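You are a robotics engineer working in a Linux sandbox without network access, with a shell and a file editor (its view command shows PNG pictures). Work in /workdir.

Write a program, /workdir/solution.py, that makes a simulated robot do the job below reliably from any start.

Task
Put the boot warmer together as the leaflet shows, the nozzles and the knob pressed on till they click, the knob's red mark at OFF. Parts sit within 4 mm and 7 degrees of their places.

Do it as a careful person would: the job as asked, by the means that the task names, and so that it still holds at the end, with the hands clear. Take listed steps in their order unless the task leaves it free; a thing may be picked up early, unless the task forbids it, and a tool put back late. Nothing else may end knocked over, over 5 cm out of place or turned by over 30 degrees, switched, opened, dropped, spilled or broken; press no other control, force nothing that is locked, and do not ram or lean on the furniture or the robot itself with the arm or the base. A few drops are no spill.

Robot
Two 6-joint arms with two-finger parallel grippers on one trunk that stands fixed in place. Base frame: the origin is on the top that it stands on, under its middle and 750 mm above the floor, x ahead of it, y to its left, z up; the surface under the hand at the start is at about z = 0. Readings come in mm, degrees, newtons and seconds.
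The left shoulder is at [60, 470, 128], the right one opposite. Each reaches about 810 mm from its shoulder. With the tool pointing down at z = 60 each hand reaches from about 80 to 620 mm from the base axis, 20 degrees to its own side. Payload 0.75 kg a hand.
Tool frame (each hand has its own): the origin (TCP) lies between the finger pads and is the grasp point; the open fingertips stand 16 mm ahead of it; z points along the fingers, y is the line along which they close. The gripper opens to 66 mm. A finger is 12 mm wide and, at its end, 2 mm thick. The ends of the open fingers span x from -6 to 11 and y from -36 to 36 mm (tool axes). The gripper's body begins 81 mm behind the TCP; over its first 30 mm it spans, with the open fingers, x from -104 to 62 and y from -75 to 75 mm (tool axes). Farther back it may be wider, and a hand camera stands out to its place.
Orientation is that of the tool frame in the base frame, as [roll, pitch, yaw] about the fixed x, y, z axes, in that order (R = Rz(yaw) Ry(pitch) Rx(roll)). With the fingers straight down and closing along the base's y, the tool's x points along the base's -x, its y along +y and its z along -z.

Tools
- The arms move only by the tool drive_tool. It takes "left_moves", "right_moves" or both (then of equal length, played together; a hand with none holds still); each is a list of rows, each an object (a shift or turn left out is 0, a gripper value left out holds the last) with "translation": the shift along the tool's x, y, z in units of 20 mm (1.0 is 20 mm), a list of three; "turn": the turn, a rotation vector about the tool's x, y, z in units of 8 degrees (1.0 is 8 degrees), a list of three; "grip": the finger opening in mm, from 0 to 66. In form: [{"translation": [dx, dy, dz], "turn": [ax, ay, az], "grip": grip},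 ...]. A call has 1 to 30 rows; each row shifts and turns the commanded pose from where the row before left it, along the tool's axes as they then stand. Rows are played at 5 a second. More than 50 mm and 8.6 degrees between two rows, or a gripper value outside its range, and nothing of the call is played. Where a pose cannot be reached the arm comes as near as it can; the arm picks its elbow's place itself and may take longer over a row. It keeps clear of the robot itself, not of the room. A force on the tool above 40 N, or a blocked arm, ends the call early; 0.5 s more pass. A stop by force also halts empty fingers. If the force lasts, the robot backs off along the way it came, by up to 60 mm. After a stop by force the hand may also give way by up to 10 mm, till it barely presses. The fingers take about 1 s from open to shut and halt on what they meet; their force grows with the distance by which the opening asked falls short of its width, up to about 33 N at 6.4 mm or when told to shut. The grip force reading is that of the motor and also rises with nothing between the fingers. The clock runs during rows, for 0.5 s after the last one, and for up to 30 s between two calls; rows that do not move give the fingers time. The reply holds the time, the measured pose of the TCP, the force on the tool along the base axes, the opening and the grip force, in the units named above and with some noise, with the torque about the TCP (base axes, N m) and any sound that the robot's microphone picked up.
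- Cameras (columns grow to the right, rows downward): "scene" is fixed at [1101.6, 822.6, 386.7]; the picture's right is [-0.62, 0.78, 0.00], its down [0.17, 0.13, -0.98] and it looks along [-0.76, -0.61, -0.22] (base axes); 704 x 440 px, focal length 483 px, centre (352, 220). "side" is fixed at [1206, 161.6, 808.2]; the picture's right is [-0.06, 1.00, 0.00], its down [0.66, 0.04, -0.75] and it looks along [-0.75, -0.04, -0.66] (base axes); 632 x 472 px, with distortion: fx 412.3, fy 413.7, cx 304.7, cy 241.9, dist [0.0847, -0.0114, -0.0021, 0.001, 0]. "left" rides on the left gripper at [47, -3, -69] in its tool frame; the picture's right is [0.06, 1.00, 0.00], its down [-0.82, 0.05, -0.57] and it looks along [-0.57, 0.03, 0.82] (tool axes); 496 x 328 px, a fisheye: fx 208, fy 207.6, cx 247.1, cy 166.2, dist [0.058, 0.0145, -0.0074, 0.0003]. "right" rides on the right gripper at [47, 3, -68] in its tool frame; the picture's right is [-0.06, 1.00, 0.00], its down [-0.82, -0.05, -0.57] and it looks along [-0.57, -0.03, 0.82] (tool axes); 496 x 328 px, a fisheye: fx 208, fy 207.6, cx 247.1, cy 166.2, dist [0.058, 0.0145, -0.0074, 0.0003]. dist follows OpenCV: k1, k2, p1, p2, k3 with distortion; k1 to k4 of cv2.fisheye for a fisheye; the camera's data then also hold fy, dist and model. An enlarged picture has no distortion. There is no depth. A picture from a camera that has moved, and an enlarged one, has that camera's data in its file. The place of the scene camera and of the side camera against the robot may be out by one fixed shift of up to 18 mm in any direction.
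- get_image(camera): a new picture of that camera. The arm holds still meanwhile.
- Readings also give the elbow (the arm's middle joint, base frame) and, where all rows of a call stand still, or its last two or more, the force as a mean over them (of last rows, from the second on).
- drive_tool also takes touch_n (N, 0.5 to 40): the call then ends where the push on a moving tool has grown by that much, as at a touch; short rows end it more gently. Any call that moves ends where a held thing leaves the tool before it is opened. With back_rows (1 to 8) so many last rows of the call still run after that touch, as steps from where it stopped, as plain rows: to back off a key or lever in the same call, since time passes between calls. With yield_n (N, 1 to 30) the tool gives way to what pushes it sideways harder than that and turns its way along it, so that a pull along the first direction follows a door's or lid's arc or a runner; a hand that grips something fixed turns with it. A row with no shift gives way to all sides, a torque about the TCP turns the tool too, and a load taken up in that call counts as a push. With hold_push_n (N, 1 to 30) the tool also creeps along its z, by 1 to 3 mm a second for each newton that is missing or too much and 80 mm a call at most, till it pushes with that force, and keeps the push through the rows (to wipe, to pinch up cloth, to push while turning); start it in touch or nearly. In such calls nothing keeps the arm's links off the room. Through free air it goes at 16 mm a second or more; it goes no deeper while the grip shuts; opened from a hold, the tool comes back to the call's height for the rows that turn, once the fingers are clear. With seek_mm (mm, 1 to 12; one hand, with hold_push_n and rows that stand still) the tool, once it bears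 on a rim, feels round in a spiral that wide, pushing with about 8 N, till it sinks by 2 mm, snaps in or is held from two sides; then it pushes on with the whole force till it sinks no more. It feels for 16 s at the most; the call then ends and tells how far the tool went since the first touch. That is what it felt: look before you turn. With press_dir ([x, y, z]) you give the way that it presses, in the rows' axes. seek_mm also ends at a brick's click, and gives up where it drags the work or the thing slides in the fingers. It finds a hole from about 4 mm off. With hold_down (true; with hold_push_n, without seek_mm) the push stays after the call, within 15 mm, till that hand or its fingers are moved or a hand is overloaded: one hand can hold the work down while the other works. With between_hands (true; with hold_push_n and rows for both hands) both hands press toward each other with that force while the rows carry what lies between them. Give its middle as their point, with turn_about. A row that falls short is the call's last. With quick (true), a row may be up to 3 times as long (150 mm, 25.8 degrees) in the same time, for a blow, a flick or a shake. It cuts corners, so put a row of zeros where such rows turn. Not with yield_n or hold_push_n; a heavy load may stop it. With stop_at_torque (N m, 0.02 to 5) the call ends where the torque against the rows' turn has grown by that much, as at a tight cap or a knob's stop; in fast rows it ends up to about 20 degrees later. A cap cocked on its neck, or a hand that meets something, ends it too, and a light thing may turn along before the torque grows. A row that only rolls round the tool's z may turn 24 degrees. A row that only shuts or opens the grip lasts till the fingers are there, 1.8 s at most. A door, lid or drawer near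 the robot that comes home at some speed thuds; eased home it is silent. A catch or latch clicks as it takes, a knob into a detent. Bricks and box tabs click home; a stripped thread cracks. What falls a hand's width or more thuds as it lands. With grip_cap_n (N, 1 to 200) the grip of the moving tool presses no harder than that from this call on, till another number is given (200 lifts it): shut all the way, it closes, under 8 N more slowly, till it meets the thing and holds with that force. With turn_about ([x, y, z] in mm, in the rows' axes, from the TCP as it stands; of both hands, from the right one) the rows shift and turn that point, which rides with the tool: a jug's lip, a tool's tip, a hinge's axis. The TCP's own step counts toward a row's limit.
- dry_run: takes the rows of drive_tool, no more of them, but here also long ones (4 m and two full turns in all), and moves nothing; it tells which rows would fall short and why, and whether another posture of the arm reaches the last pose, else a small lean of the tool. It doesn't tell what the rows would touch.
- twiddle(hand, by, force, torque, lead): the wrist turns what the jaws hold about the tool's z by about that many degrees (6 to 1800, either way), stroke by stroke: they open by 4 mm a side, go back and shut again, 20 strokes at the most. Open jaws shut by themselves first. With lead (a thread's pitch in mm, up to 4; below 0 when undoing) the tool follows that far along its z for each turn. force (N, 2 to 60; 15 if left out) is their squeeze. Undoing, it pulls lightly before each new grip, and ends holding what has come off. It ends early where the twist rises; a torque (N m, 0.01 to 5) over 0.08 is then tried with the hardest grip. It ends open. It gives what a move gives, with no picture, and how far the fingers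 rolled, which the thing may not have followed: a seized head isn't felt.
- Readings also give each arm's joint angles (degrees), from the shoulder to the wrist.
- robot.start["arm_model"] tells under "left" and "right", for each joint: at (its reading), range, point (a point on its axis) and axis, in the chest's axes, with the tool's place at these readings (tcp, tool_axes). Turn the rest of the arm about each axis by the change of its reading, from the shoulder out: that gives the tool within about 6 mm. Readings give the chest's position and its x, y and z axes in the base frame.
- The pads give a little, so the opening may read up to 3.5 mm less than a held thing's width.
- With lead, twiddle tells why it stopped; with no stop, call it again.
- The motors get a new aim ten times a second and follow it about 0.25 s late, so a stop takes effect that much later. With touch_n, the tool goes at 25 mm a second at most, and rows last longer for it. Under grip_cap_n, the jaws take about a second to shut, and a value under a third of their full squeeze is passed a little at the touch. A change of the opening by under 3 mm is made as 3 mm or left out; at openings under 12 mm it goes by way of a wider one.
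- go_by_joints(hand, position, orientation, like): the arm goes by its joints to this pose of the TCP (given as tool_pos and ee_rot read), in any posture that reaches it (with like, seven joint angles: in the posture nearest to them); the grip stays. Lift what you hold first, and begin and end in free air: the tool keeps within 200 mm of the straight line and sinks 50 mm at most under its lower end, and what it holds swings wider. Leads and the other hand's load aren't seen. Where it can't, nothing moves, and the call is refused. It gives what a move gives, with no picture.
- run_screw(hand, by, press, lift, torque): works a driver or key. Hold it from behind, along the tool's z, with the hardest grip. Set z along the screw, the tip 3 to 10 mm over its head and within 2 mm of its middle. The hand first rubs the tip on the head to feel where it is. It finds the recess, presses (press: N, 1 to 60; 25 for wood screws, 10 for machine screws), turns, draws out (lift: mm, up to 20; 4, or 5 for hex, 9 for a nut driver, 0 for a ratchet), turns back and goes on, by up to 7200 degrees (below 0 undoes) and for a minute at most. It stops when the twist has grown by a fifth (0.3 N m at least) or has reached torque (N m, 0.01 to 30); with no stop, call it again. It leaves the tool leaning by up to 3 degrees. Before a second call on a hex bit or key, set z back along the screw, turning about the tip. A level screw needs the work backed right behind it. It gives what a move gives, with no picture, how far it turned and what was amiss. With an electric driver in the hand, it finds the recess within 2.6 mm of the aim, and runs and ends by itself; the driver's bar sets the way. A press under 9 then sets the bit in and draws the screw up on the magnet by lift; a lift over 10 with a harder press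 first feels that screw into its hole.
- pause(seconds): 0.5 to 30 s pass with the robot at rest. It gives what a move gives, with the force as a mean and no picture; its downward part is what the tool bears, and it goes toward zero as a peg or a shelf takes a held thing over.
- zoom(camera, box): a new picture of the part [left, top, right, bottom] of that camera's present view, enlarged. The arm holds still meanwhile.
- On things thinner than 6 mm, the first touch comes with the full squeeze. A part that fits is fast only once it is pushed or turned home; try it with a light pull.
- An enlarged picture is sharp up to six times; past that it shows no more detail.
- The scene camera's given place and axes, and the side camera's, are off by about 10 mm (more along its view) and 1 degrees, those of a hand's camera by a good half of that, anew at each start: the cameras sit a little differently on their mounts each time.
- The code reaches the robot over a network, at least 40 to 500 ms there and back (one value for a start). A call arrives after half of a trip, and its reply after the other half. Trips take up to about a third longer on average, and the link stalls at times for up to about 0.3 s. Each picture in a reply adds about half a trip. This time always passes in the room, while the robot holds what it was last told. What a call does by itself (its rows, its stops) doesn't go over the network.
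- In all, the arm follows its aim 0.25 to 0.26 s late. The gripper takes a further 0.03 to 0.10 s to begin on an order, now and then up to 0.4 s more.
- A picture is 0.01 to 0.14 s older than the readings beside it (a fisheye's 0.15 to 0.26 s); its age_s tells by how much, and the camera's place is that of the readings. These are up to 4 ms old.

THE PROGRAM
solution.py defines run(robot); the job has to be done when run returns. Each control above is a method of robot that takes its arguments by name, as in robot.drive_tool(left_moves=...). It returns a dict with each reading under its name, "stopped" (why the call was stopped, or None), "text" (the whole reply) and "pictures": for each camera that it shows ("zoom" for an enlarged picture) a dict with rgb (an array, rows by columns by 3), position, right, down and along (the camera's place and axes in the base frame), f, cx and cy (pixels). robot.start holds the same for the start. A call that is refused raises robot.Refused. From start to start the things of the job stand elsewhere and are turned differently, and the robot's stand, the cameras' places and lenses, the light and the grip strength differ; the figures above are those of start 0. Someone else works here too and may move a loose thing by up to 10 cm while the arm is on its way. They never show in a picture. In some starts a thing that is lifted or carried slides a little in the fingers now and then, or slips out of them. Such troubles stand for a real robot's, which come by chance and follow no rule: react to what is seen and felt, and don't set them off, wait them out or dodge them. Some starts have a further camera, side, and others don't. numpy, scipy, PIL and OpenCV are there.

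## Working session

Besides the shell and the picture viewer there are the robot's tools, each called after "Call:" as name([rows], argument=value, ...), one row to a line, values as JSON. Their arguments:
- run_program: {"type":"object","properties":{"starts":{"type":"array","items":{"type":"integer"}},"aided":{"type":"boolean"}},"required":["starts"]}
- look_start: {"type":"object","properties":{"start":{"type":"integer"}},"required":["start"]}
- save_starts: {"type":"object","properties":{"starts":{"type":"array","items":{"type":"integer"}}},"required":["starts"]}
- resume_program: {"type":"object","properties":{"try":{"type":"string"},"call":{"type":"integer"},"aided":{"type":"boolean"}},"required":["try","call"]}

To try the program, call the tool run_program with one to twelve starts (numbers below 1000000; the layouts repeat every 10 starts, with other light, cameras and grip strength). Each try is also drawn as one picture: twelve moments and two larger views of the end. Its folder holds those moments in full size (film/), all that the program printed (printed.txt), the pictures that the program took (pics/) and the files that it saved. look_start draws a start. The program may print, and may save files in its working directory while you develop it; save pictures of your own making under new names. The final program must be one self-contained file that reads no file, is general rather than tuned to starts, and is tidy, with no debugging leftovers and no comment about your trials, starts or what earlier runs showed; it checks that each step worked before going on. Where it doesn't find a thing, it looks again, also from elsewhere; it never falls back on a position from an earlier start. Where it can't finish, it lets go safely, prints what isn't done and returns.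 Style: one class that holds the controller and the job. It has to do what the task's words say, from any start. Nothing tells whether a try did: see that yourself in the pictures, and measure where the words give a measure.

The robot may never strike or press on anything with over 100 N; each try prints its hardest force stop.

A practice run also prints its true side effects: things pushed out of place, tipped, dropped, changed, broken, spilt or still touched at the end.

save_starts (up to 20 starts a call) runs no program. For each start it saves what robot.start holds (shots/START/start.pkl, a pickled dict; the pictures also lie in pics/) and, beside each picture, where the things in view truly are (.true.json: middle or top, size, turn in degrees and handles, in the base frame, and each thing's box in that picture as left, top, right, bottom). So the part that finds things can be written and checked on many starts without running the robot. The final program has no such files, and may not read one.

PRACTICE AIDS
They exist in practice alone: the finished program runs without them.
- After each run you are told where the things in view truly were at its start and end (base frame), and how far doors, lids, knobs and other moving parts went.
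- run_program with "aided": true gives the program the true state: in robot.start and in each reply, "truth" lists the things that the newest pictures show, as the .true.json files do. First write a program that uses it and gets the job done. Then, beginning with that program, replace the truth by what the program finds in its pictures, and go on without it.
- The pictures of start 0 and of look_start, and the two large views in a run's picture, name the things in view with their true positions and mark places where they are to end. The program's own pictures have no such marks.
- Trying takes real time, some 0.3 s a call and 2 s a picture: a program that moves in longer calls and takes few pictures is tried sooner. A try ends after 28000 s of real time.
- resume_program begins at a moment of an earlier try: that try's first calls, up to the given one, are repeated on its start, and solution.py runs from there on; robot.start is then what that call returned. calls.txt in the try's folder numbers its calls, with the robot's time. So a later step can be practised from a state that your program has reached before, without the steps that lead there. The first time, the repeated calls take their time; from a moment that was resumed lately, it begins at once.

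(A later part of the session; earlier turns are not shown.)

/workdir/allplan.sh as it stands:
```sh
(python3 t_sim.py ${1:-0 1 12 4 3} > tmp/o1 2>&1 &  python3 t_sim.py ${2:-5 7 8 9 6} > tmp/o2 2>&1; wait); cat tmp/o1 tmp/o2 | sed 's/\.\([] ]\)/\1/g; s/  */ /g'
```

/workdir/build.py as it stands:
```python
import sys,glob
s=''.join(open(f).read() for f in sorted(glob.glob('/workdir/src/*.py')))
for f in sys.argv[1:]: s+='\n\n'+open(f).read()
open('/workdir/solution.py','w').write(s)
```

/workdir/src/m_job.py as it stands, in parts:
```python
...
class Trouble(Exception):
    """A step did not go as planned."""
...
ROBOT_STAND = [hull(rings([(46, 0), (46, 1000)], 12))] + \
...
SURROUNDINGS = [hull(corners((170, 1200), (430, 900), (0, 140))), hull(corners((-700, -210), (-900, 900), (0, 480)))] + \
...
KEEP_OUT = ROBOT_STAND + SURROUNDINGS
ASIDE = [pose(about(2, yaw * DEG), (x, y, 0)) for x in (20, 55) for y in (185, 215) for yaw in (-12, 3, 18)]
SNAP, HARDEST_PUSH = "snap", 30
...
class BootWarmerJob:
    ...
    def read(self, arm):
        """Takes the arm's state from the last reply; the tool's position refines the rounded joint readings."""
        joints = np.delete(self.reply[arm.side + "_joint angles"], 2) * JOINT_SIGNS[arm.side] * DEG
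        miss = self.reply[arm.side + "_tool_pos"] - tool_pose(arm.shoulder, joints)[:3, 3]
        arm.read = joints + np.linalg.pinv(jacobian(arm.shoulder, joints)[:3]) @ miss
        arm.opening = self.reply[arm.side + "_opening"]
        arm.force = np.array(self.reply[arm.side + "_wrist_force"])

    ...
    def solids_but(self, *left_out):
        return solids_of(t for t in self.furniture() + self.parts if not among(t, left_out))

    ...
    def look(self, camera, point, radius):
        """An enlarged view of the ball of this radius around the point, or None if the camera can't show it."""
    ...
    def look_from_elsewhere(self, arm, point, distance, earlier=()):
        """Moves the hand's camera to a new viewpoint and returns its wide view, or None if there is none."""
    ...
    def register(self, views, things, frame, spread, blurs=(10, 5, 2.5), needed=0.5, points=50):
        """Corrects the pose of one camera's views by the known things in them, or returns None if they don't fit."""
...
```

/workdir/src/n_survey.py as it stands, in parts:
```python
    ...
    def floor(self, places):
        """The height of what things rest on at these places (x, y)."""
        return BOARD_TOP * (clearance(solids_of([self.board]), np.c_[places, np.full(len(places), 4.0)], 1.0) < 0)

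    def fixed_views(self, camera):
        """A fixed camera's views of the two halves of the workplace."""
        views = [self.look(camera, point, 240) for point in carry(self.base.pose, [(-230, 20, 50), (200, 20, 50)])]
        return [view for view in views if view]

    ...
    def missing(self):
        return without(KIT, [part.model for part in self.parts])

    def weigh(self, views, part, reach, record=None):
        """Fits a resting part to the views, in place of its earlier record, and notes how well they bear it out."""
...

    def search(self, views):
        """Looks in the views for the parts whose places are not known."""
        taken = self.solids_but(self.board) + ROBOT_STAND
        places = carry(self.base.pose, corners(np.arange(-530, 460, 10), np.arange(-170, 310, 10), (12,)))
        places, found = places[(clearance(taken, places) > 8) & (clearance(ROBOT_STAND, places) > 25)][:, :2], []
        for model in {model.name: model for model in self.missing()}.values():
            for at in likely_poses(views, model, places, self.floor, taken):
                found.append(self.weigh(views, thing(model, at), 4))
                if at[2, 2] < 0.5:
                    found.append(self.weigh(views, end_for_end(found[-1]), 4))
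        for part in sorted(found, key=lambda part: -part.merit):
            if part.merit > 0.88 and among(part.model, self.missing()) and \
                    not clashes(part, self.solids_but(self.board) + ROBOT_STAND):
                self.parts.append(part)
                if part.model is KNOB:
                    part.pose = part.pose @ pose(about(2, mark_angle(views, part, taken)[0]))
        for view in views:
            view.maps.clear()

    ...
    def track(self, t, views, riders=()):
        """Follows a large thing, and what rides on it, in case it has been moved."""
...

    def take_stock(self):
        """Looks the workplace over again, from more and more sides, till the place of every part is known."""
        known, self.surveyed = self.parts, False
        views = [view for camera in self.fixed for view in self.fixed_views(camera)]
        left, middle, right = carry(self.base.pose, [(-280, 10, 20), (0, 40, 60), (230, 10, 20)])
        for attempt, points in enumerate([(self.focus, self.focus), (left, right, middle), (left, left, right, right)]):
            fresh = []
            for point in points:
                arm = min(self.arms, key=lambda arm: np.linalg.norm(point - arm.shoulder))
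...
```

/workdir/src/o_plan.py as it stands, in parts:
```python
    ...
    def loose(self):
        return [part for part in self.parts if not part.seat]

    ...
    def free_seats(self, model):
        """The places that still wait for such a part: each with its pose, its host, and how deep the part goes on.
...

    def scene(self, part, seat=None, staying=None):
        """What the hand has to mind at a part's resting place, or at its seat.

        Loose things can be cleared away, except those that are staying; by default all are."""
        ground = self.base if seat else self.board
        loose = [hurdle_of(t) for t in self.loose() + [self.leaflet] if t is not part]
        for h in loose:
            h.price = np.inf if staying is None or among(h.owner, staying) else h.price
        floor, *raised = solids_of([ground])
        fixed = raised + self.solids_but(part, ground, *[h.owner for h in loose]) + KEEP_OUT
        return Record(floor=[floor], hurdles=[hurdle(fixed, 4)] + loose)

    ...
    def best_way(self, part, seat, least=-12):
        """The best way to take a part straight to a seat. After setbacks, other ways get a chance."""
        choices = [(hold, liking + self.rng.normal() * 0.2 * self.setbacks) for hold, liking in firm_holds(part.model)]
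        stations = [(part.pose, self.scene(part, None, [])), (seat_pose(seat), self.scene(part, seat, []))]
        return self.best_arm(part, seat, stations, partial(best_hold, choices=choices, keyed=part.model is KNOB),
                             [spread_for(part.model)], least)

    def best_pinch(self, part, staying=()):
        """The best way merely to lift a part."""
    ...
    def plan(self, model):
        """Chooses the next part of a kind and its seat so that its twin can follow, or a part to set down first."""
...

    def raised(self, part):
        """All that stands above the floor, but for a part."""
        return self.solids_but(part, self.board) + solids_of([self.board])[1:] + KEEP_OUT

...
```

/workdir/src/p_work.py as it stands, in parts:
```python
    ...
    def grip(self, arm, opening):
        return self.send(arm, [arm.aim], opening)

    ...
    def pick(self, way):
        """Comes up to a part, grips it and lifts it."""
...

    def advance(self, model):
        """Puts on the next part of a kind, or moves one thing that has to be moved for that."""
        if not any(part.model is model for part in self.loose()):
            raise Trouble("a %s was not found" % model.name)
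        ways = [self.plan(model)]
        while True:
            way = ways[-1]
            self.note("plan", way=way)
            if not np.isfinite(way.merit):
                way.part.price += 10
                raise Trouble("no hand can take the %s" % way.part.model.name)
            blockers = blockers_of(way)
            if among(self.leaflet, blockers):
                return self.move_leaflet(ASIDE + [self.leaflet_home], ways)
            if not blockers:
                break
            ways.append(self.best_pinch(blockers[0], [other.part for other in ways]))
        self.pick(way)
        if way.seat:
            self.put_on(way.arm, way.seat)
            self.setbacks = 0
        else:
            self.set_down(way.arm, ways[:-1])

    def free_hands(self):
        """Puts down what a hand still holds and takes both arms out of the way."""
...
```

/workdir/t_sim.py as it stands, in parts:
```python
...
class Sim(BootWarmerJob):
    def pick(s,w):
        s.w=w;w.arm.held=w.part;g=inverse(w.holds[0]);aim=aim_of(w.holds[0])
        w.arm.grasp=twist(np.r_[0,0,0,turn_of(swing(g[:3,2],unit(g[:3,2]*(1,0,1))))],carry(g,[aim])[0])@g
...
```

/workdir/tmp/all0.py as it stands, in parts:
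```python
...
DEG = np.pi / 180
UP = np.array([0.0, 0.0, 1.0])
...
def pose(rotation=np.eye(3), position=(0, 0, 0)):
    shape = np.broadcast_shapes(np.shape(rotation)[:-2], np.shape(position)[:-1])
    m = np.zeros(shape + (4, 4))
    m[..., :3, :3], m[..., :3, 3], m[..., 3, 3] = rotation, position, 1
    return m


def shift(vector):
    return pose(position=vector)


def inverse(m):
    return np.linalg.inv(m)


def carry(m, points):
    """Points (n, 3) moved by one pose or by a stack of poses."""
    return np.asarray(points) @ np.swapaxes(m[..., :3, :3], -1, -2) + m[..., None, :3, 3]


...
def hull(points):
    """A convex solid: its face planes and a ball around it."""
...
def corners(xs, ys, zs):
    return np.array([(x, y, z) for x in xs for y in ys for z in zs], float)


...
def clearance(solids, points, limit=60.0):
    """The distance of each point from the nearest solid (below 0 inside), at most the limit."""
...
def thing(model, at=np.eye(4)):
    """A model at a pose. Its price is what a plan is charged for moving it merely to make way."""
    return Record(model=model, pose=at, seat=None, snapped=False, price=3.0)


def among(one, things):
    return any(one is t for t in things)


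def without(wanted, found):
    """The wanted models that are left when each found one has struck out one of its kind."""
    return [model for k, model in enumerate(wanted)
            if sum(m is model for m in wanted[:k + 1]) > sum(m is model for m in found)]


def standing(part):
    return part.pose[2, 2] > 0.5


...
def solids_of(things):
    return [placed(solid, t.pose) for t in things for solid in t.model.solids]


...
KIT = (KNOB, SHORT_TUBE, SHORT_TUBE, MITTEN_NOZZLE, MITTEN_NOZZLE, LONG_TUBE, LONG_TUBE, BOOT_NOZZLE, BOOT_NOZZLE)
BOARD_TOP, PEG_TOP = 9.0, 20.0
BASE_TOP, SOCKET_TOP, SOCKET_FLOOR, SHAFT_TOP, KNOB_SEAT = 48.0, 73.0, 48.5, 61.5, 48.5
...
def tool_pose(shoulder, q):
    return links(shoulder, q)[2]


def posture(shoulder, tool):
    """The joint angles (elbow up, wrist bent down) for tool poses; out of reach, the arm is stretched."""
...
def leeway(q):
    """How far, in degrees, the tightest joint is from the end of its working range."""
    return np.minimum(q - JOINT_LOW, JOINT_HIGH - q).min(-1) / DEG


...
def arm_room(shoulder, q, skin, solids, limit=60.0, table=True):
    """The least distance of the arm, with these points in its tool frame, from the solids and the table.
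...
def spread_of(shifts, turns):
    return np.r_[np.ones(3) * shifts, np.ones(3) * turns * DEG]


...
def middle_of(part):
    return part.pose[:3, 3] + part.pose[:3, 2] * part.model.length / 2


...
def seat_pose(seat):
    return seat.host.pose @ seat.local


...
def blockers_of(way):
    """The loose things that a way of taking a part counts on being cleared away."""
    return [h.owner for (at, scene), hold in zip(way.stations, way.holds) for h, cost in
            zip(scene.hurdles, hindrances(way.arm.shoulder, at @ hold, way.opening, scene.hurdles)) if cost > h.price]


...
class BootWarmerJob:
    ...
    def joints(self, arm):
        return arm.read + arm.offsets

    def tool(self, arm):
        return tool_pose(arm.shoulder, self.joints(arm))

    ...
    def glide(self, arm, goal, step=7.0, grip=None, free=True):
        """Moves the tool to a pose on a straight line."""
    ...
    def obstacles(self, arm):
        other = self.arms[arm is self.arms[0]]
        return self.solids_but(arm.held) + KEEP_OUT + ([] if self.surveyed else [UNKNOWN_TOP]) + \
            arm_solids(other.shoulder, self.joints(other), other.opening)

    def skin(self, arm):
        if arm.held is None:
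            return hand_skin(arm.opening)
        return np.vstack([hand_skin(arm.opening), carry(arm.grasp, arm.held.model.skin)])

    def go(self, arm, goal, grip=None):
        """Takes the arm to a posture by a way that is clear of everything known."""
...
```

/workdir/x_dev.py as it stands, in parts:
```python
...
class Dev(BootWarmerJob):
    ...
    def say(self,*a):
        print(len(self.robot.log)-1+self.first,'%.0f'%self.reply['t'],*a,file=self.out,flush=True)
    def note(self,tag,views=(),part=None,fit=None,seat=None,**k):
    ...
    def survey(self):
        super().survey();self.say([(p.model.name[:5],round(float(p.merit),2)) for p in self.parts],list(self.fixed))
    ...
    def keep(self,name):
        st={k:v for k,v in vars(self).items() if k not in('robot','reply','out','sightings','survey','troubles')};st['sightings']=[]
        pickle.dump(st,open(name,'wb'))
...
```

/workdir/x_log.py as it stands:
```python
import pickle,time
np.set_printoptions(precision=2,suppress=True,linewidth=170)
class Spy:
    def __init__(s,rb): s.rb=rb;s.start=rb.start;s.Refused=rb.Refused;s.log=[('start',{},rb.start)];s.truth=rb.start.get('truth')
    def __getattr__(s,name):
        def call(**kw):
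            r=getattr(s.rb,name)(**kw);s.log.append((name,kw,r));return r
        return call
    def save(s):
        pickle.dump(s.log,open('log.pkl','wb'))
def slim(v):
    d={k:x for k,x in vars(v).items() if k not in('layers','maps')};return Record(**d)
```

View /workdir/tmp/a.jpg

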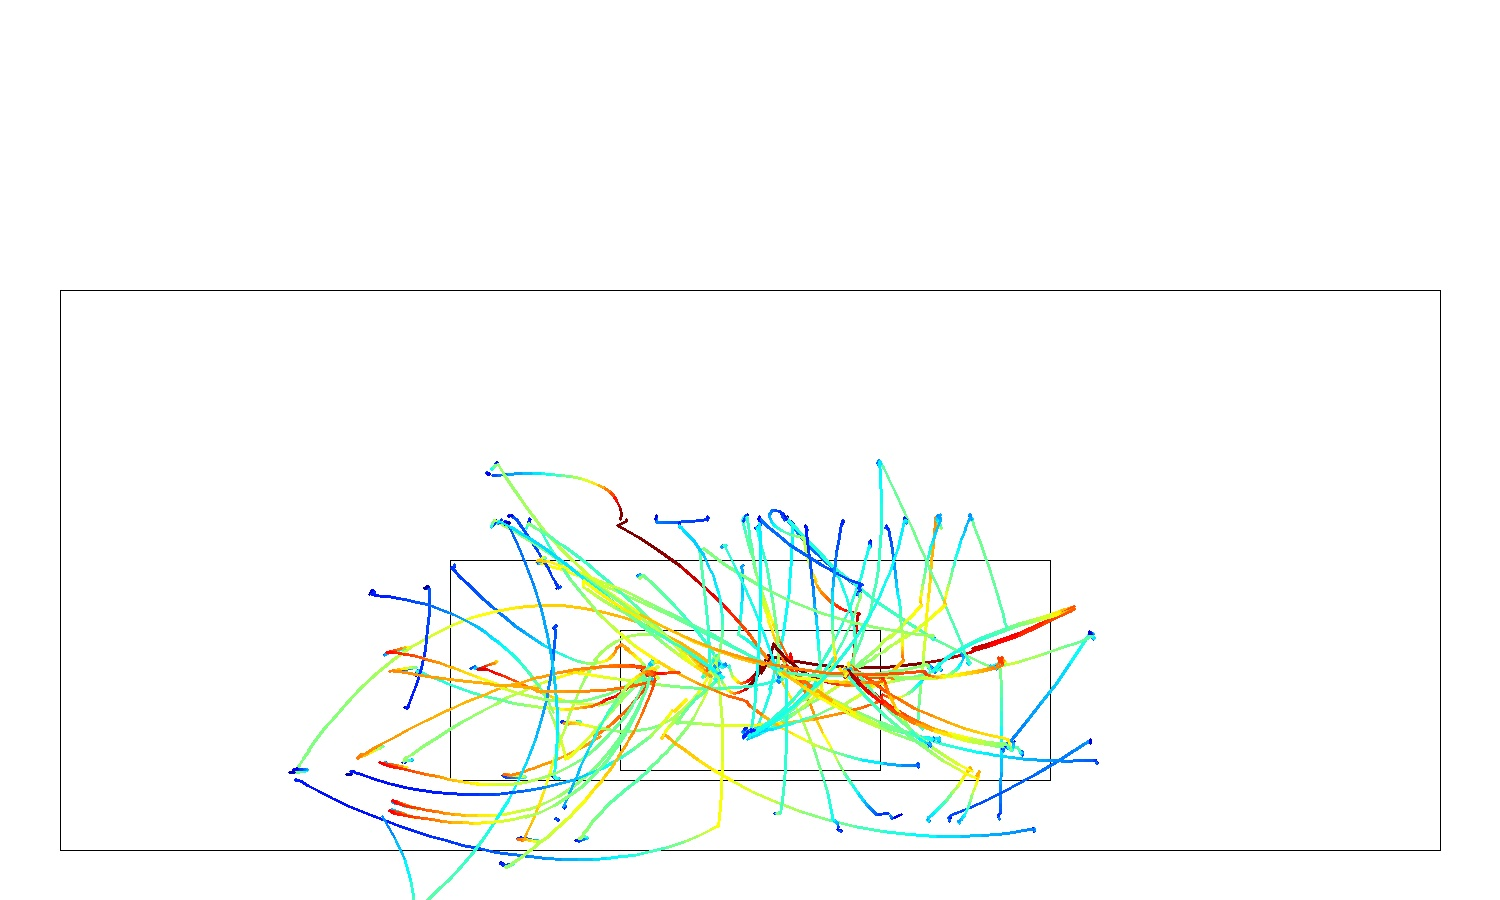

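```bash
cd /workdir && cp -r src old/src_v22 && python3 - <<'EOF'
def sub(f,a,b):
    s=open('src/'+f).read();assert s.count(a)==1,(f,a,s.count(a));open('src/'+f,'w').write(s.replace(a,b))
sub('m_job.py','''SURROUNDINGS = [hull(corners((170, 1200), (430, 900), (0, 140))), hull(corners((-700, -210), (-900, 900), (0, 480)))] + \\
    [hull(corners((-300, 1200), (720 * side, 1400 * side), (0, 480))) for side in (-1, 1)]
KEEP_OUT = ROBOT_STAND + SURROUNDINGS
''','''KEEP_OUT = ROBOT_STAND + [hull(corners((-700, -210), (-900, 900), (0, 480)))] + \\
    [hull(corners((-300, 1200), (720 * side, 1400 * side), (0, 480))) for side in (-1, 1)]
FAR_SIDE = hull(corners((170, 1200), (430, 900), (0, 140)))
NEAR_PLACES = corners(np.arange(-530, 460, 10), np.arange(-170, 310, 10), (0,))
ALL_PLACES = corners(np.arange(-690, 690, 10), np.arange(-170, 620, 10), (0,))
''')
sub('o_plan.py','solids_of([self.board])[1:] + KEEP_OUT','solids_of([self.board])[1:] + KEEP_OUT + [FAR_SIDE]')
sub('o_plan.py','''        """All that stands above the floor, but for a part."""''','''        """All that a part must keep away from when it is set down."""''')
sub('n_survey.py','''        return BOARD_TOP * (clearance(solids_of([self.board]), np.c_[places, np.full(len(places), 4.0)], 1.0) < 0)
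''','''        return sum(height * (clearance(solids_of([t])[:1], np.c_[places, np.full(len(places), z)], 1.0) < 0)
                   for t, z, height in ((self.board, 4, BOARD_TOP), (self.base, BOARD_TOP + BASE_TOP - 1, BASE_TOP)))
''')
sub('n_survey.py','''    def fixed_views(self, camera):
        """A fixed camera's views of the two halves of the workplace."""
        views = [self.look(camera, point, 240) for point in carry(self.base.pose, [(-230, 20, 50), (200, 20, 50)])]
''','''    def fixed_views(self, camera, points=((-230, 20, 50), (200, 20, 50))):
        """A fixed camera's views round points in the base's frame; by default, of the two halves of the workplace."""
        views = [self.look(camera, point, 240) for point in carry(self.base.pose, points)]
''')
sub('n_survey.py','''    def search(self, views):
        """Looks in the views for the parts whose places are not known."""
        taken = self.solids_but(self.board) + ROBOT_STAND
        places = carry(self.base.pose, corners(np.arange(-530, 460, 10), np.arange(-170, 310, 10), (12,)))
        places, found = places[(clearance(taken, places) > 8) & (clearance(ROBOT_STAND, places) > 25)][:, :2], []
''','''    def search(self, views, places=NEAR_PLACES):
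        """Looks in the views, at these places in the base's frame, for the parts whose places are not known."""
        taken, places = self.solids_but(self.board) + ROBOT_STAND, carry(self.base.pose, places)
        places[:, 2] = self.floor(places[:, :2]) + 15
        places, found = places[(clearance(taken, places) > 8) & (clearance(KEEP_OUT, places) > 25)][:, :2], []
''')
s=open('src/n_survey.py').read();a=s.index('    def take_stock(')
s=s[:a]+'''    def look_round(self, points, earlier):
        """Hand cameras' views of some points, each from a new side."""
        views = []
        for point in points:
            arm = min(self.arms, key=lambda arm: np.linalg.norm(point - arm.shoulder))
            view = self.look_from_elsewhere(arm, point, 340, earlier + views)
            views += [view] if view else []
        return views

    def confirm(self, views, known):
        """Keeps those of the known parts that the views bear out."""
        self.parts = known
        trials = [self.weigh(views, thing(part.model, part.pose), 3, part) for part in known]
        self.note("stock", text=[(t.model.name[:5], round(float(t.merit), 2)) for t in trials])
        self.parts = [part for part, trial in zip(known, trials) if trial.merit > (0.58 if part.seat else 0.88)]
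        self.parts = [part for part in self.parts if not part.seat or among(part.seat.host, self.parts + [self.base])]
        for part, trial in zip(known, trials):
            part.pose = part.pose if part.seat or trial.merit <= 0.88 else trial.pose

    def take_stock(self):
        """Looks the table over again, farther and farther, till every part has been found and seen from near by."""
        known, self.surveyed, places, visited = self.parts, False, NEAR_PLACES, [self.focus]
        views = [view for camera in self.fixed for view in self.fixed_views(camera)]
        rounds = [[self.focus] * 2] + [carry(self.base.pose, points) for points in SEARCH_ROUNDS]
        for attempt in range(8):
            fresh = self.look_round(rounds.pop(0), views)
            if not attempt:
                self.track(self.base, views or fresh, [part for part in known if part.seat])
                self.track(self.board, views or fresh)
                self.track(self.leaflet, views + fresh)
            for view in fresh:
                self.register([view], [self.base, self.board], view.pose, spread_of(3, 0.7))
            views += fresh
            self.confirm(views, known)
            self.search(views, places)
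            if self.missing() and places is NEAR_PLACES:
                views += [view for camera in self.fixed for view in self.fixed_views(camera, SEARCH_ROUNDS[1])]
                places = ALL_PLACES
                self.search(views, places)
            news = [middle_of(part) for part in self.parts if not among(part, known) and
                    np.linalg.norm(middle_of(part) - visited, axis=1).min() > 80]
            self.note("found", text=[(p.model.name[:5], middle_of(p).round(), round(float(p.merit), 2)) for p in self.parts if not among(p, known)])
            if news:
                rounds.insert(0, news * 2)
                visited += news
            elif not (rounds and self.missing()):
                break
        self.surveyed = True
'''
open('src/n_survey.py','w').write(s)
sub('m_job.py','ASIDE = [','''SEARCH_ROUNDS = [[(-280, 10, 20), (230, 10, 20), (0, 130, 20)],
                 [(-480, 80, 20), (-250, 300, 20), (280, 380, 20), (480, 120, 20)],
                 [(-300, 150, 20), (-100, -100, 20), (150, -80, 20), (350, 220, 20), (50, 500, 20)]]
ASIDE = [''')
sub('o_plan.py','''    def scene(self''','''    def precarious(self):
        """The parts that lie on the board so that a shake could roll them off it."""
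        def drops(part):
            ends = middle_of(part) + np.outer((-50, 0, 50), np.cross(part.pose[:3, 2], UP))
            floors = self.floor(ends[:, :2])
            return floors.min() < floors[1]

        return [part for part in self.loose() if not standing(part) and abs(part.model.lean) < 5 and drops(part)]

    def scene(self''')
sub('p_work.py','''    def advance(self, model):
        """Puts on the next part of a kind, or moves one thing that has to be moved for that."""
        if not any(part.model is model for part in self.loose()):
            raise Trouble("a %s was not found" % model.name)
        ways = [self.plan(model)]
''','''    def advance(self, model):
        """Puts on the next part of a kind, or moves one thing that has to be moved or made safe before that."""
        if not any(part.model is model for part in self.loose()):
            raise Trouble("a %s was not found" % model.name)
        rescues = [self.best_pinch(part) for part in self.precarious() if part.model is not model]
        ways = [way for way in rescues if way.merit > -12][:1] or [self.plan(model)]
''')
sub('o_plan.py','+ 1.5 * (rests[:, 2, 2] - 1) - \\\n','- \\\n            (1.5 if abs(model.lean) > 5 else 3) * (1 - rests[:, 2, 2]) - \\\n')
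EOF
grep -n "SURROUNDINGS" src/*.py; sed -i 's/^    def pick(s,w):/    def note(s,*a,**k): pass\n    def pick(s,w):/' t_sim.py; sh allplan.sh "9 12" "6 3" | cut -c1-170
```

```text
== 9
 stage boot r m-2.4 tilt103 flip z52 b3 op66 [ 235 -137]L sk7 q[ 9 118 -17 44 -79] -> [ 125 -125] [-0.2 -1 0 ] 2s
 leaflet m-1.4 left [ 20 215] -12 for long l m-4.7 tilt45 z75 b6 op52 [678 114] sk0 q[51 48 -0 36 0] 1s
 leaflet m-2.3 left [144 257] 43 for () 0s
 steps 11 86s
== 12
 steps 9 27s
== 6
 stage boot r m-1.1 tilt105 flip z43 b0 op66 [ 275 -181]L sk2 q[ 17 108 -11 67 -49] -> [ 42 -169] [ 0.8 -0.6 0 ] 3s
 stage knob l m-4.2 tilt8 z12 b12 op54 [440 210] sk0 q[23 97 -0 53 2] -> [511 380] [0 0 1] 4s
 leaflet m-0.6 left [ 20 215] -12 for mitte l m-16.2 tilt57 flip z30 b10 op63 [668 111]L sk4 q[ 56 48 -21 36 14] 1s
 clear long l m-0.7 tilt31 z119 b1 op54 [585 153] sk0 q[33 66 0 49 -0] -> [633 343] [0 0 1] 2s
 clear boot l m-11.9 tilt88 z43 b15 op58 [711 147]L sk14 q[58 44 18 35 80] -> [407 315] [ 0.9 -0.3 0 ] 3s
 put mitte l m-6.8 tilt55 flip z18 b3 op61 [445 95] sk0 q[ 66 11 -54 133 -74]
 leaflet m-0.6 left [216 279] 45 for () 0s
 steps 14 69s
== 3
 leaflet m-0.5 left [ 20 215] -12 for boot l m-13.9 tilt67 flip z43 b8 op66 [745 189]L sk37 q[ 61 40 16 33 -49] 1s
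 stage boot l m-11.1 tilt63 flip z43 b11 op66 [745 189]L sk31 q[ 59 44 27 30 -65] -> [692 284] [0 0 1] 2s
 leaflet m-0.6 left [177 235] 30 for () 0s
 steps 11 34s
```

```bash
cd /workdir && python3 - <<'EOF'
def sub(f,a,b):
    s=open('src/'+f).read();assert s.count(a)==1,(f,a,s.count(a));open('src/'+f,'w').write(s.replace(a,b))
sub('p_work.py','''        rescues = [self.best_pinch(part) for part in self.precarious() if part.model is not model]
        ways = [way for way in rescues if way.merit > -12][:1] or [self.plan(model)]
''','''        ways = [self.plan_rescue(model) or self.plan(model)]
''')
sub('o_plan.py','''    def raised(self''','''    def plan_rescue(self, model):
        """A way to take a part that might roll away while parts of another kind are put on, or None."""
        for part in self.precarious():
            if part.model is not model:
                way = self.best_way(part, self.free_seats(part.model)[0], -8)
                way = way if np.isfinite(way.merit) else self.best_pinch(part)
                if way.merit > -12:
                    way.seat = None
                    return way
        return None

    def raised(self''')
EOF
sh allplan.sh "9" "6" | cut -c1-170 | grep -A1 ==
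cat > x6.py <<'EOF'
class Drops(Dev):
    lost=()
    def missing(self): return without(without(KIT,self.lost),[p.model for p in self.parts])
    def truths(self,r):
        for t in r.get('truth') or []:
            if any(w in t['name'] for w in('tube','nozzle','knob')): yield t['name'][:5],np.array(t['centre']),t['tilt']
def run(robot):
    import traceback
    rb=Spy(robot);j=Drops(rb);j.out=open('dev.txt','w');j.lost=[];rng=np.random.default_rng(int(abs(robot.start['left_tool_pos'][0]*10)))
    try:
        j.survey();inB=lambda p:carry(inverse(j.base.pose),[p])[0]
        for trial in range(14):
            try:
                ways=[]
                for k in rng.permutation(len(j.parts)):
                    p=j.parts[k];w=j.best_way(p,j.free_seats(p.model)[0],-6)
                    if np.isfinite(w.merit) and not blockers_of(w): ways.append(w);break
                if not ways: break
                w=ways[0];arm,part=w.arm,w.part;j.note('plan',way=w);j.pick(w)
                q0=j.joints(arm);q1=posture(arm.shoulder,shift(50*UP)@seat_pose(w.seat)@w.holds[1]);h=rng.choice([15,40,100,200]);p0=j.tool(arm)[:3,3];p1=tool_pose(arm.shoulder,q1)[:3,3]
                for _ in range(200):
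                    T=tool_pose(arm.shoulder,q0+rng.choice([0,1,rng.uniform()])*(q1-q0));T[:3,3]=p0+rng.uniform(0,0.8)*(p1-p0)
                    pts=carry(T@arm.grasp,part.model.skin);T[2,3]+=h+j.floor(pts[:,:2]).max()-pts[:,2].min();q=posture(arm.shoulder,T)
                    if leeway(q)>3 and arm_room(arm.shoulder,q,j.skin(arm),j.obstacles(arm))>12: break
                else: q=q0;h=40
                j.go(arm,q);held=thing(part.model,j.tool(arm)@arm.grasp);c0=middle_of(held)
                before=list(j.truths(j.reply));j.grip(arm,66);r=rb.pause(seconds=4);arm.held=None;j.focus=c0*(1,1,0)+30*UP
                new=[(n,inB(c).round().astype(int).tolist(),t) for n,c,t in j.truths(r) if not any(n==m and np.linalg.norm(c-d)<8 for m,d,_ in before)]
                j.say('DROP',part.model.name[:5],'h',h,'tilt %.0f'%(np.arccos(held.pose[2,2])/DEG),'from',inB(c0).round().astype(int).tolist(),'->',new)
                j.glide(arm,shift(60*UP)@j.tool(arm))
            except (Trouble,robot.Refused) as e: j.note('TROUBLE',text=e)
            try:
                j.focus=np.clip(j.focus,(100,-300,30),(700,400,30));old=list(j.parts);j.free_hands();j.take_stock()
                for p in j.parts:
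                    if not among(p,old):
                        w=j.best_way(p,j.free_seats(p.model)[0]);w2=j.best_pinch(p)
                        j.say('REFOUND',p.model.name[:5],inB(middle_of(p)).round().astype(int).tolist(),'tilt %.0f'%(np.arccos(p.pose[2,2])/DEG),'merit %.2f way %.1f pinch %.1f'%(p.merit,w.merit,w2.merit))
                if j.missing(): j.say('LOST',[m.name for m in j.missing()]);j.lost+=j.missing()
                j.keep('k%d.pkl'%(len(rb.log)-1))
            except (Trouble,robot.Refused) as e: j.note('TROUBLE',text=e)
    except Exception: print(traceback.format_exc()[-900:])
    finally:
        for name,kw,r in rb.log[1:]: r.pop('pictures',None)
        rb.save()
EOF
python3 build.py x_log.py x_dev.py x6.py
```

```text
== 9
 stage boot r m-4.9 tilt55 z52 b6 op66 [ 235 -137]L sk0 q[ 23 104 34 72 41] -> [ 105 -105] [0 0 1] 2s
--
== 6
 clear long r m-0.6 tilt1 z119 b0 op54 [ 262 -272] sk0 q[-11 123 0 67 -3] -> [ 180 -308] [0 0 1] 2s
```

Call:
run_program(starts=[30,31,34,35,38], aided=true)

```text
start 30: the program ran to its end; ended at 2462 s after 698 calls; force stops 0; side effects: bd tube1 on the floor; bd nozzle1 on the floor; bd nozzle2 on the floor; picture: runs/024_start30/film.png
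truly, at the start (base frame, mm): long air tube middle [169.0, -210.0, 83.0], turned -155.0 degrees; short air tube middle [291.0, -51.0, 62.0], turned 45.0 degrees; short air tube middle [546.0, 204.0, 62.0], turned 45.0 degrees; long air tube middle [569.0, 270.0, 92.0], turned -6.0 degrees; boot nozzle middle [318.0, -248.0, 25.0], turned 130.0 degrees; mitten nozzle middle [393.0, -178.0, 18.0], turned 8.0 degrees; mitten nozzle middle [620.0, 133.0, 28.0], turned 47.0 degrees; boot nozzle middle [655.0, 202.0, 43.0], turned 45.0 degrees; timer knob middle [358.0, 217.0, 10.0], turned 33.0 degrees; empty cider bottle middle [85.0, 792.0, 200.0], turned -45.0 degrees; boot warmer base middle [442.0, 53.0, 46.0], turned 45.0 degrees; warmer parts board middle [421.0, 74.0, 15.0], turned 45.0 degrees; empty drink can middle [148.0, 912.0, 111.0], turned -23.0 degrees; yellow t-shirt middle [555.0, 599.0, 34.0], its own corners (two of the hem, then the upper outer ends) [[581.0, 663.0, 1.0], [578.0, 593.0, 1.0], [470.0, 528.0, 1.0], [510.0, 619.0, 1.0]], the middle of its top edge [529.0, 601.0, 64.0], 17% lying open; empty drink can middle [141.0, 1018.0, 111.0], turned -67.0 degrees; boot warmer leaflet middle [156.0, 240.0, 133.0], turned 42.0 degrees
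truly, at the end (base frame, mm): long air tube middle [350.0, -581.0, -732.0], turned 56.0 degrees; short air tube middle [145.0, 74.0, 17.0], turned -39.0 degrees; short air tube middle [404.0, 103.0, 121.0], turned 24.0 degrees; long air tube middle [381.0, 286.0, 18.0], turned -16.0 degrees; boot nozzle middle [714.0, -512.0, -716.0], turned 154.0 degrees; mitten nozzle middle [860.0, -362.0, -731.0], turned -10.0 degrees; mitten nozzle middle [619.0, 134.0, 28.0], turned 78.0 degrees; boot nozzle middle [424.0, 30.0, 81.0], turned 10.0 degrees; timer knob middle [326.0, 228.0, 10.0], turned 3.0 degrees; boot warmer leaflet middle [156.0, 240.0, 133.0], turned 42.0 degrees

start 31: the program ran to its end; ended at 2207 s after 612 calls; force stops 0; side effects: none; picture: runs/024_start31/film.png
truly, at the start (base frame, mm): long air tube middle [163.0, -242.0, 18.0], turned -40.0 degrees; short air tube middle [330.0, 175.0, 53.0], turned -139.0 degrees; short air tube middle [528.0, 231.0, 62.0], turned 97.0 degrees; long air tube middle [595.0, 253.0, 92.0], turned 45.0 degrees; boot nozzle middle [208.0, -277.0, 25.0], turned 51.0 degrees; mitten nozzle middle [233.0, -9.0, 28.0], turned -49.0 degrees; mitten nozzle middle [601.0, 148.0, 46.0], turned 45.0 degrees; boot nozzle middle [655.0, 202.0, 43.0], turned 45.0 degrees; timer knob middle [418.0, 253.0, 10.0], turned 67.0 degrees; boot warmer leaflet middle [191.0, 264.0, 133.0], turned 37.0 degrees; boot warmer base middle [442.0, 53.0, 46.0], turned 45.0 degrees; warmer parts board middle [421.0, 74.0, 15.0], turned 45.0 degrees; yellow t-shirt middle [555.0, 599.0, 34.0], its own corners (two of the hem, then the upper outer ends) [[581.0, 663.0, 1.0], [578.0, 593.0, 1.0], [470.0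, 528.0, 1.0], [510.0, 619.0, 1.0]], the middle of its top edge [529.0, 601.0, 64.0], 17% lying open
truly, at the end (base frame, mm): long air tube middle [182.0, -218.0, 83.0], turned 80.0 degrees; short air tube middle [426.0, -20.0, 75.0], turned -134.0 degrees; short air tube middle [430.0, 322.0, 18.0], turned -9.0 degrees; long air tube middle [627.0, 150.0, 24.0], turned 39.0 degrees; boot nozzle middle [320.0, -243.0, 34.0], turned -8.0 degrees; mitten nozzle middle [166.0, 96.0, 18.0], turned 9.0 degrees; mitten nozzle middle [539.0, 124.0, 94.0], turned -10.0 degrees; boot nozzle middle [655.0, 202.0, 43.0], turned 45.0 degrees; timer knob middle [445.0, 96.0, 84.0], turned 71.0 degrees; yellow t-shirt middle [555.0, 599.0, 34.0], its own corners (two of the hem, then the upper outer ends) [[581.0, 663.0, 1.0], [578.0, 593.0, 1.0], [470.0, 528.0, 1.0], [510.0, 619.0, 1.0]], the middle of its top edge [529.0, 601.0, 64.0], 17% lying open; boot warmer leaflet middle [191.0, 264.0, 133.0], turned 37.0 degrees

start 34: the program ran to its end; ended at 3778 s after 977 calls; force stops 2, the hardest at 43 N; side effects: bd tube1 on the floor; bd nozzle1 on the floor; bd tube2 on the floor; bd nozzle3 on the floor; bd tube4 on the floor; bd nozzle4 on the floor; picture: runs/024_start34/film.png
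truly, at the start (base frame, mm): long air tube middle [150.0, -169.0, 83.0], turned 164.0 degrees; short air tube middle [542.0, -11.0, 53.0], turned -128.0 degrees; short air tube middle [546.0, 204.0, 62.0], turned 45.0 degrees; long air tube middle [650.0, 84.0, 83.0], turned -105.0 degrees; boot nozzle middle [390.0, -230.0, 25.0], turned 151.0 degrees; mitten nozzle middle [272.0, -27.0, 28.0], turned 26.0 degrees; mitten nozzle middle [601.0, 148.0, 46.0], turned 45.0 degrees; boot nozzle middle [655.0, 202.0, 43.0], turned 45.0 degrees; timer knob middle [414.0, 271.0, 10.0], turned -94.0 degrees; boot warmer leaflet middle [184.0, 241.0, 133.0], turned 45.0 degrees; boot warmer base middle [442.0, 53.0, 46.0], turned 45.0 degrees; warmer parts board middle [421.0, 74.0, 15.0], turned 45.0 degrees
truly, at the end (base frame, mm): long air tube middle [714.0, -555.0, -732.0], turned 36.0 degrees; short air tube middle [432.0, -43.0, -732.0], turned -137.0 degrees; short air tube middle [445.0, 96.0, 110.0], turned 46.0 degrees; long air tube middle [1126.0, -570.0, -732.0], turned -135.0 degrees; boot nozzle middle [1365.0, -458.0, -725.0], turned 112.0 degrees; mitten nozzle middle [270.0, 19.0, 28.0], turned 170.0 degrees; mitten nozzle middle [893.0, 16.0, -731.0], turned 83.0 degrees; boot nozzle middle [519.0, -32.0, -725.0], turned -148.0 degrees; timer knob middle [363.0, 254.0, 15.0], turned -173.0 degrees; boot warmer leaflet middle [184.0, 241.0, 133.0], turned 45.0 degrees; empty cider bottle middle [85.0, 792.0, 200.0], turned -45.0 degrees

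start 35: the program ran to its end; ended at 2405 s after 720 calls; force stops 0; side effects: bd nozzle4 on the floor; picture: runs/024_start35/film.png
truly, at the start (base frame, mm): long air tube middle [204.0, -120.0, 92.0], turned 143.0 degrees; short air tube middle [338.0, 142.0, 62.0], turned -20.0 degrees; short air tube middle [733.0, 172.0, 53.0], turned -87.0 degrees; long air tube middle [567.0, 234.0, 92.0], turned 53.0 degrees; boot nozzle middle [240.0, -242.0, 25.0], turned -81.0 degrees; mitten nozzle middle [340.0, -104.0, 28.0], turned -37.0 degrees; mitten nozzle middle [604.0, 36.0, 19.0], turned -153.0 degrees; boot nozzle middle [655.0, 202.0, 43.0], turned 45.0 degrees; timer knob middle [443.0, 200.0, 19.0], turned -53.0 degrees; boot warmer leaflet middle [185.0, 269.0, 133.0], turned 36.0 degrees; boot warmer base middle [442.0, 53.0, 46.0], turned 45.0 degrees; warmer parts board middle [421.0, 74.0, 15.0], turned 45.0 degrees
truly, at the end (base frame, mm): long air tube middle [259.0, -15.0, 92.0], turned 161.0 degrees; short air tube middle [347.0, 129.0, 42.0], turned -20.0 degrees; short air tube middle [733.0, 172.0, 53.0], turned -87.0 degrees; long air tube middle [355.0, 21.0, 97.0], turned -87.0 degrees; boot nozzle middle [49.0, -336.0, 24.0], turned 67.0 degrees; mitten nozzle middle [362.0, -88.0, 28.0], turned 64.0 degrees; mitten nozzle middle [604.0, 36.0, 19.0], turned -153.0 degrees; boot nozzle middle [765.0, -492.0, -725.0], turned -86.0 degrees; timer knob middle [429.0, 286.0, 15.0], turned -147.0 degrees; boot warmer leaflet middle [185.0, 269.0, 133.0], turned 36.0 degrees; yellow t-shirt middle [555.0, 599.0, 34.0], its own corners (two of the hem, then the upper outer ends) [[581.0, 663.0, 1.0], [578.0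, 594.0, 1.0], [470.0, 528.0, 1.0], [510.0, 620.0, 1.0]], the middle of its top edge [529.0, 602.0, 64.0], 17% lying open; boot warmer base middle [442.0, 53.0, 46.0], turned 45.0 degrees

start 38: the program ran to its end; ended at 2019 s after 598 calls; force stops 0; side effects: none; picture: runs/024_start38/film.png
truly, at the start (base frame, mm): long air tube middle [221.0, -249.0, 83.0], turned -109.0 degrees; short air tube middle [276.0, 160.0, 18.0], turned -132.0 degrees; short air tube middle [546.0, 204.0, 62.0], turned 45.0 degrees; long air tube middle [595.0, 253.0, 92.0], turned 45.0 degrees; boot nozzle middle [160.0, -173.0, 24.0], turned -134.0 degrees; mitten nozzle middle [356.0, -132.0, 28.0], turned 25.0 degrees; mitten nozzle middle [601.0, 148.0, 46.0], turned 45.0 degrees; boot nozzle middle [655.0, 202.0, 43.0], turned 45.0 degrees; timer knob middle [383.0, 251.0, 10.0], turned -123.0 degrees; empty cider bottle middle [85.0, 792.0, 200.0], turned -45.0 degrees; empty drink can middle [148.0, 912.0, 111.0], turned -23.0 degrees; boot warmer base middle [442.0, 53.0, 46.0], turned 45.0 degrees; warmer parts board middle [421.0, 74.0, 15.0], turned 45.0 degrees; empty drink can middle [141.0, 1018.0, 111.0], turned -67.0 degrees; yellow t-shirt middle [555.0, 599.0, 34.0], its own corners (two of the hem, then the upper outer ends) [[581.0, 663.0, 1.0], [578.0, 593.0, 1.0], [470.0, 528.0, 1.0], [510.0, 619.0, 1.0]], the middle of its top edge [529.0, 601.0, 64.0], 17% lying open; boot warmer leaflet middle [150.0, 260.0, 133.0], turned 35.0 degrees
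truly, at the end (base frame, mm): long air tube middle [277.0, -144.0, 92.0], turned -144.0 degrees; short air tube middle [276.0, 160.0, 18.0], turned -132.0 degrees; short air tube middle [604.0, 228.0, 27.0], turned 108.0 degrees; long air tube middle [127.0, -52.0, 24.0], turned 53.0 degrees; boot nozzle middle [160.0, -173.0, 24.0], turned -134.0 degrees; mitten nozzle middle [104.0, 36.0, 19.0], turned 104.0 degrees; mitten nozzle middle [395.0, -44.0, 94.0], turned 120.0 degrees; boot nozzle middle [633.0, 174.0, 43.0], turned -10.0 degrees; timer knob middle [474.0, 410.0, 16.0], turned 53.0 degrees; boot warmer base middle [442.0, 53.0, 46.0], turned 45.0 degrees; warmer parts board middle [421.0, 74.0, 15.0], turned 45.0 degrees; yellow t-shirt middle [555.0, 599.0, 34.0], its own corners (two of the hem, then the upper outer ends) [[581.0, 663.0, 1.0], [578.0, 593.0, 1.0], [470.0, 528.0, 1.0], [510.0, 619.0, 1.0]], the middle of its top edge [529.0, 601.0, 64.0], 17% lying open; boot warmer leaflet middle [150.0, 260.0, 133.0], turned 35.0 degrees
```

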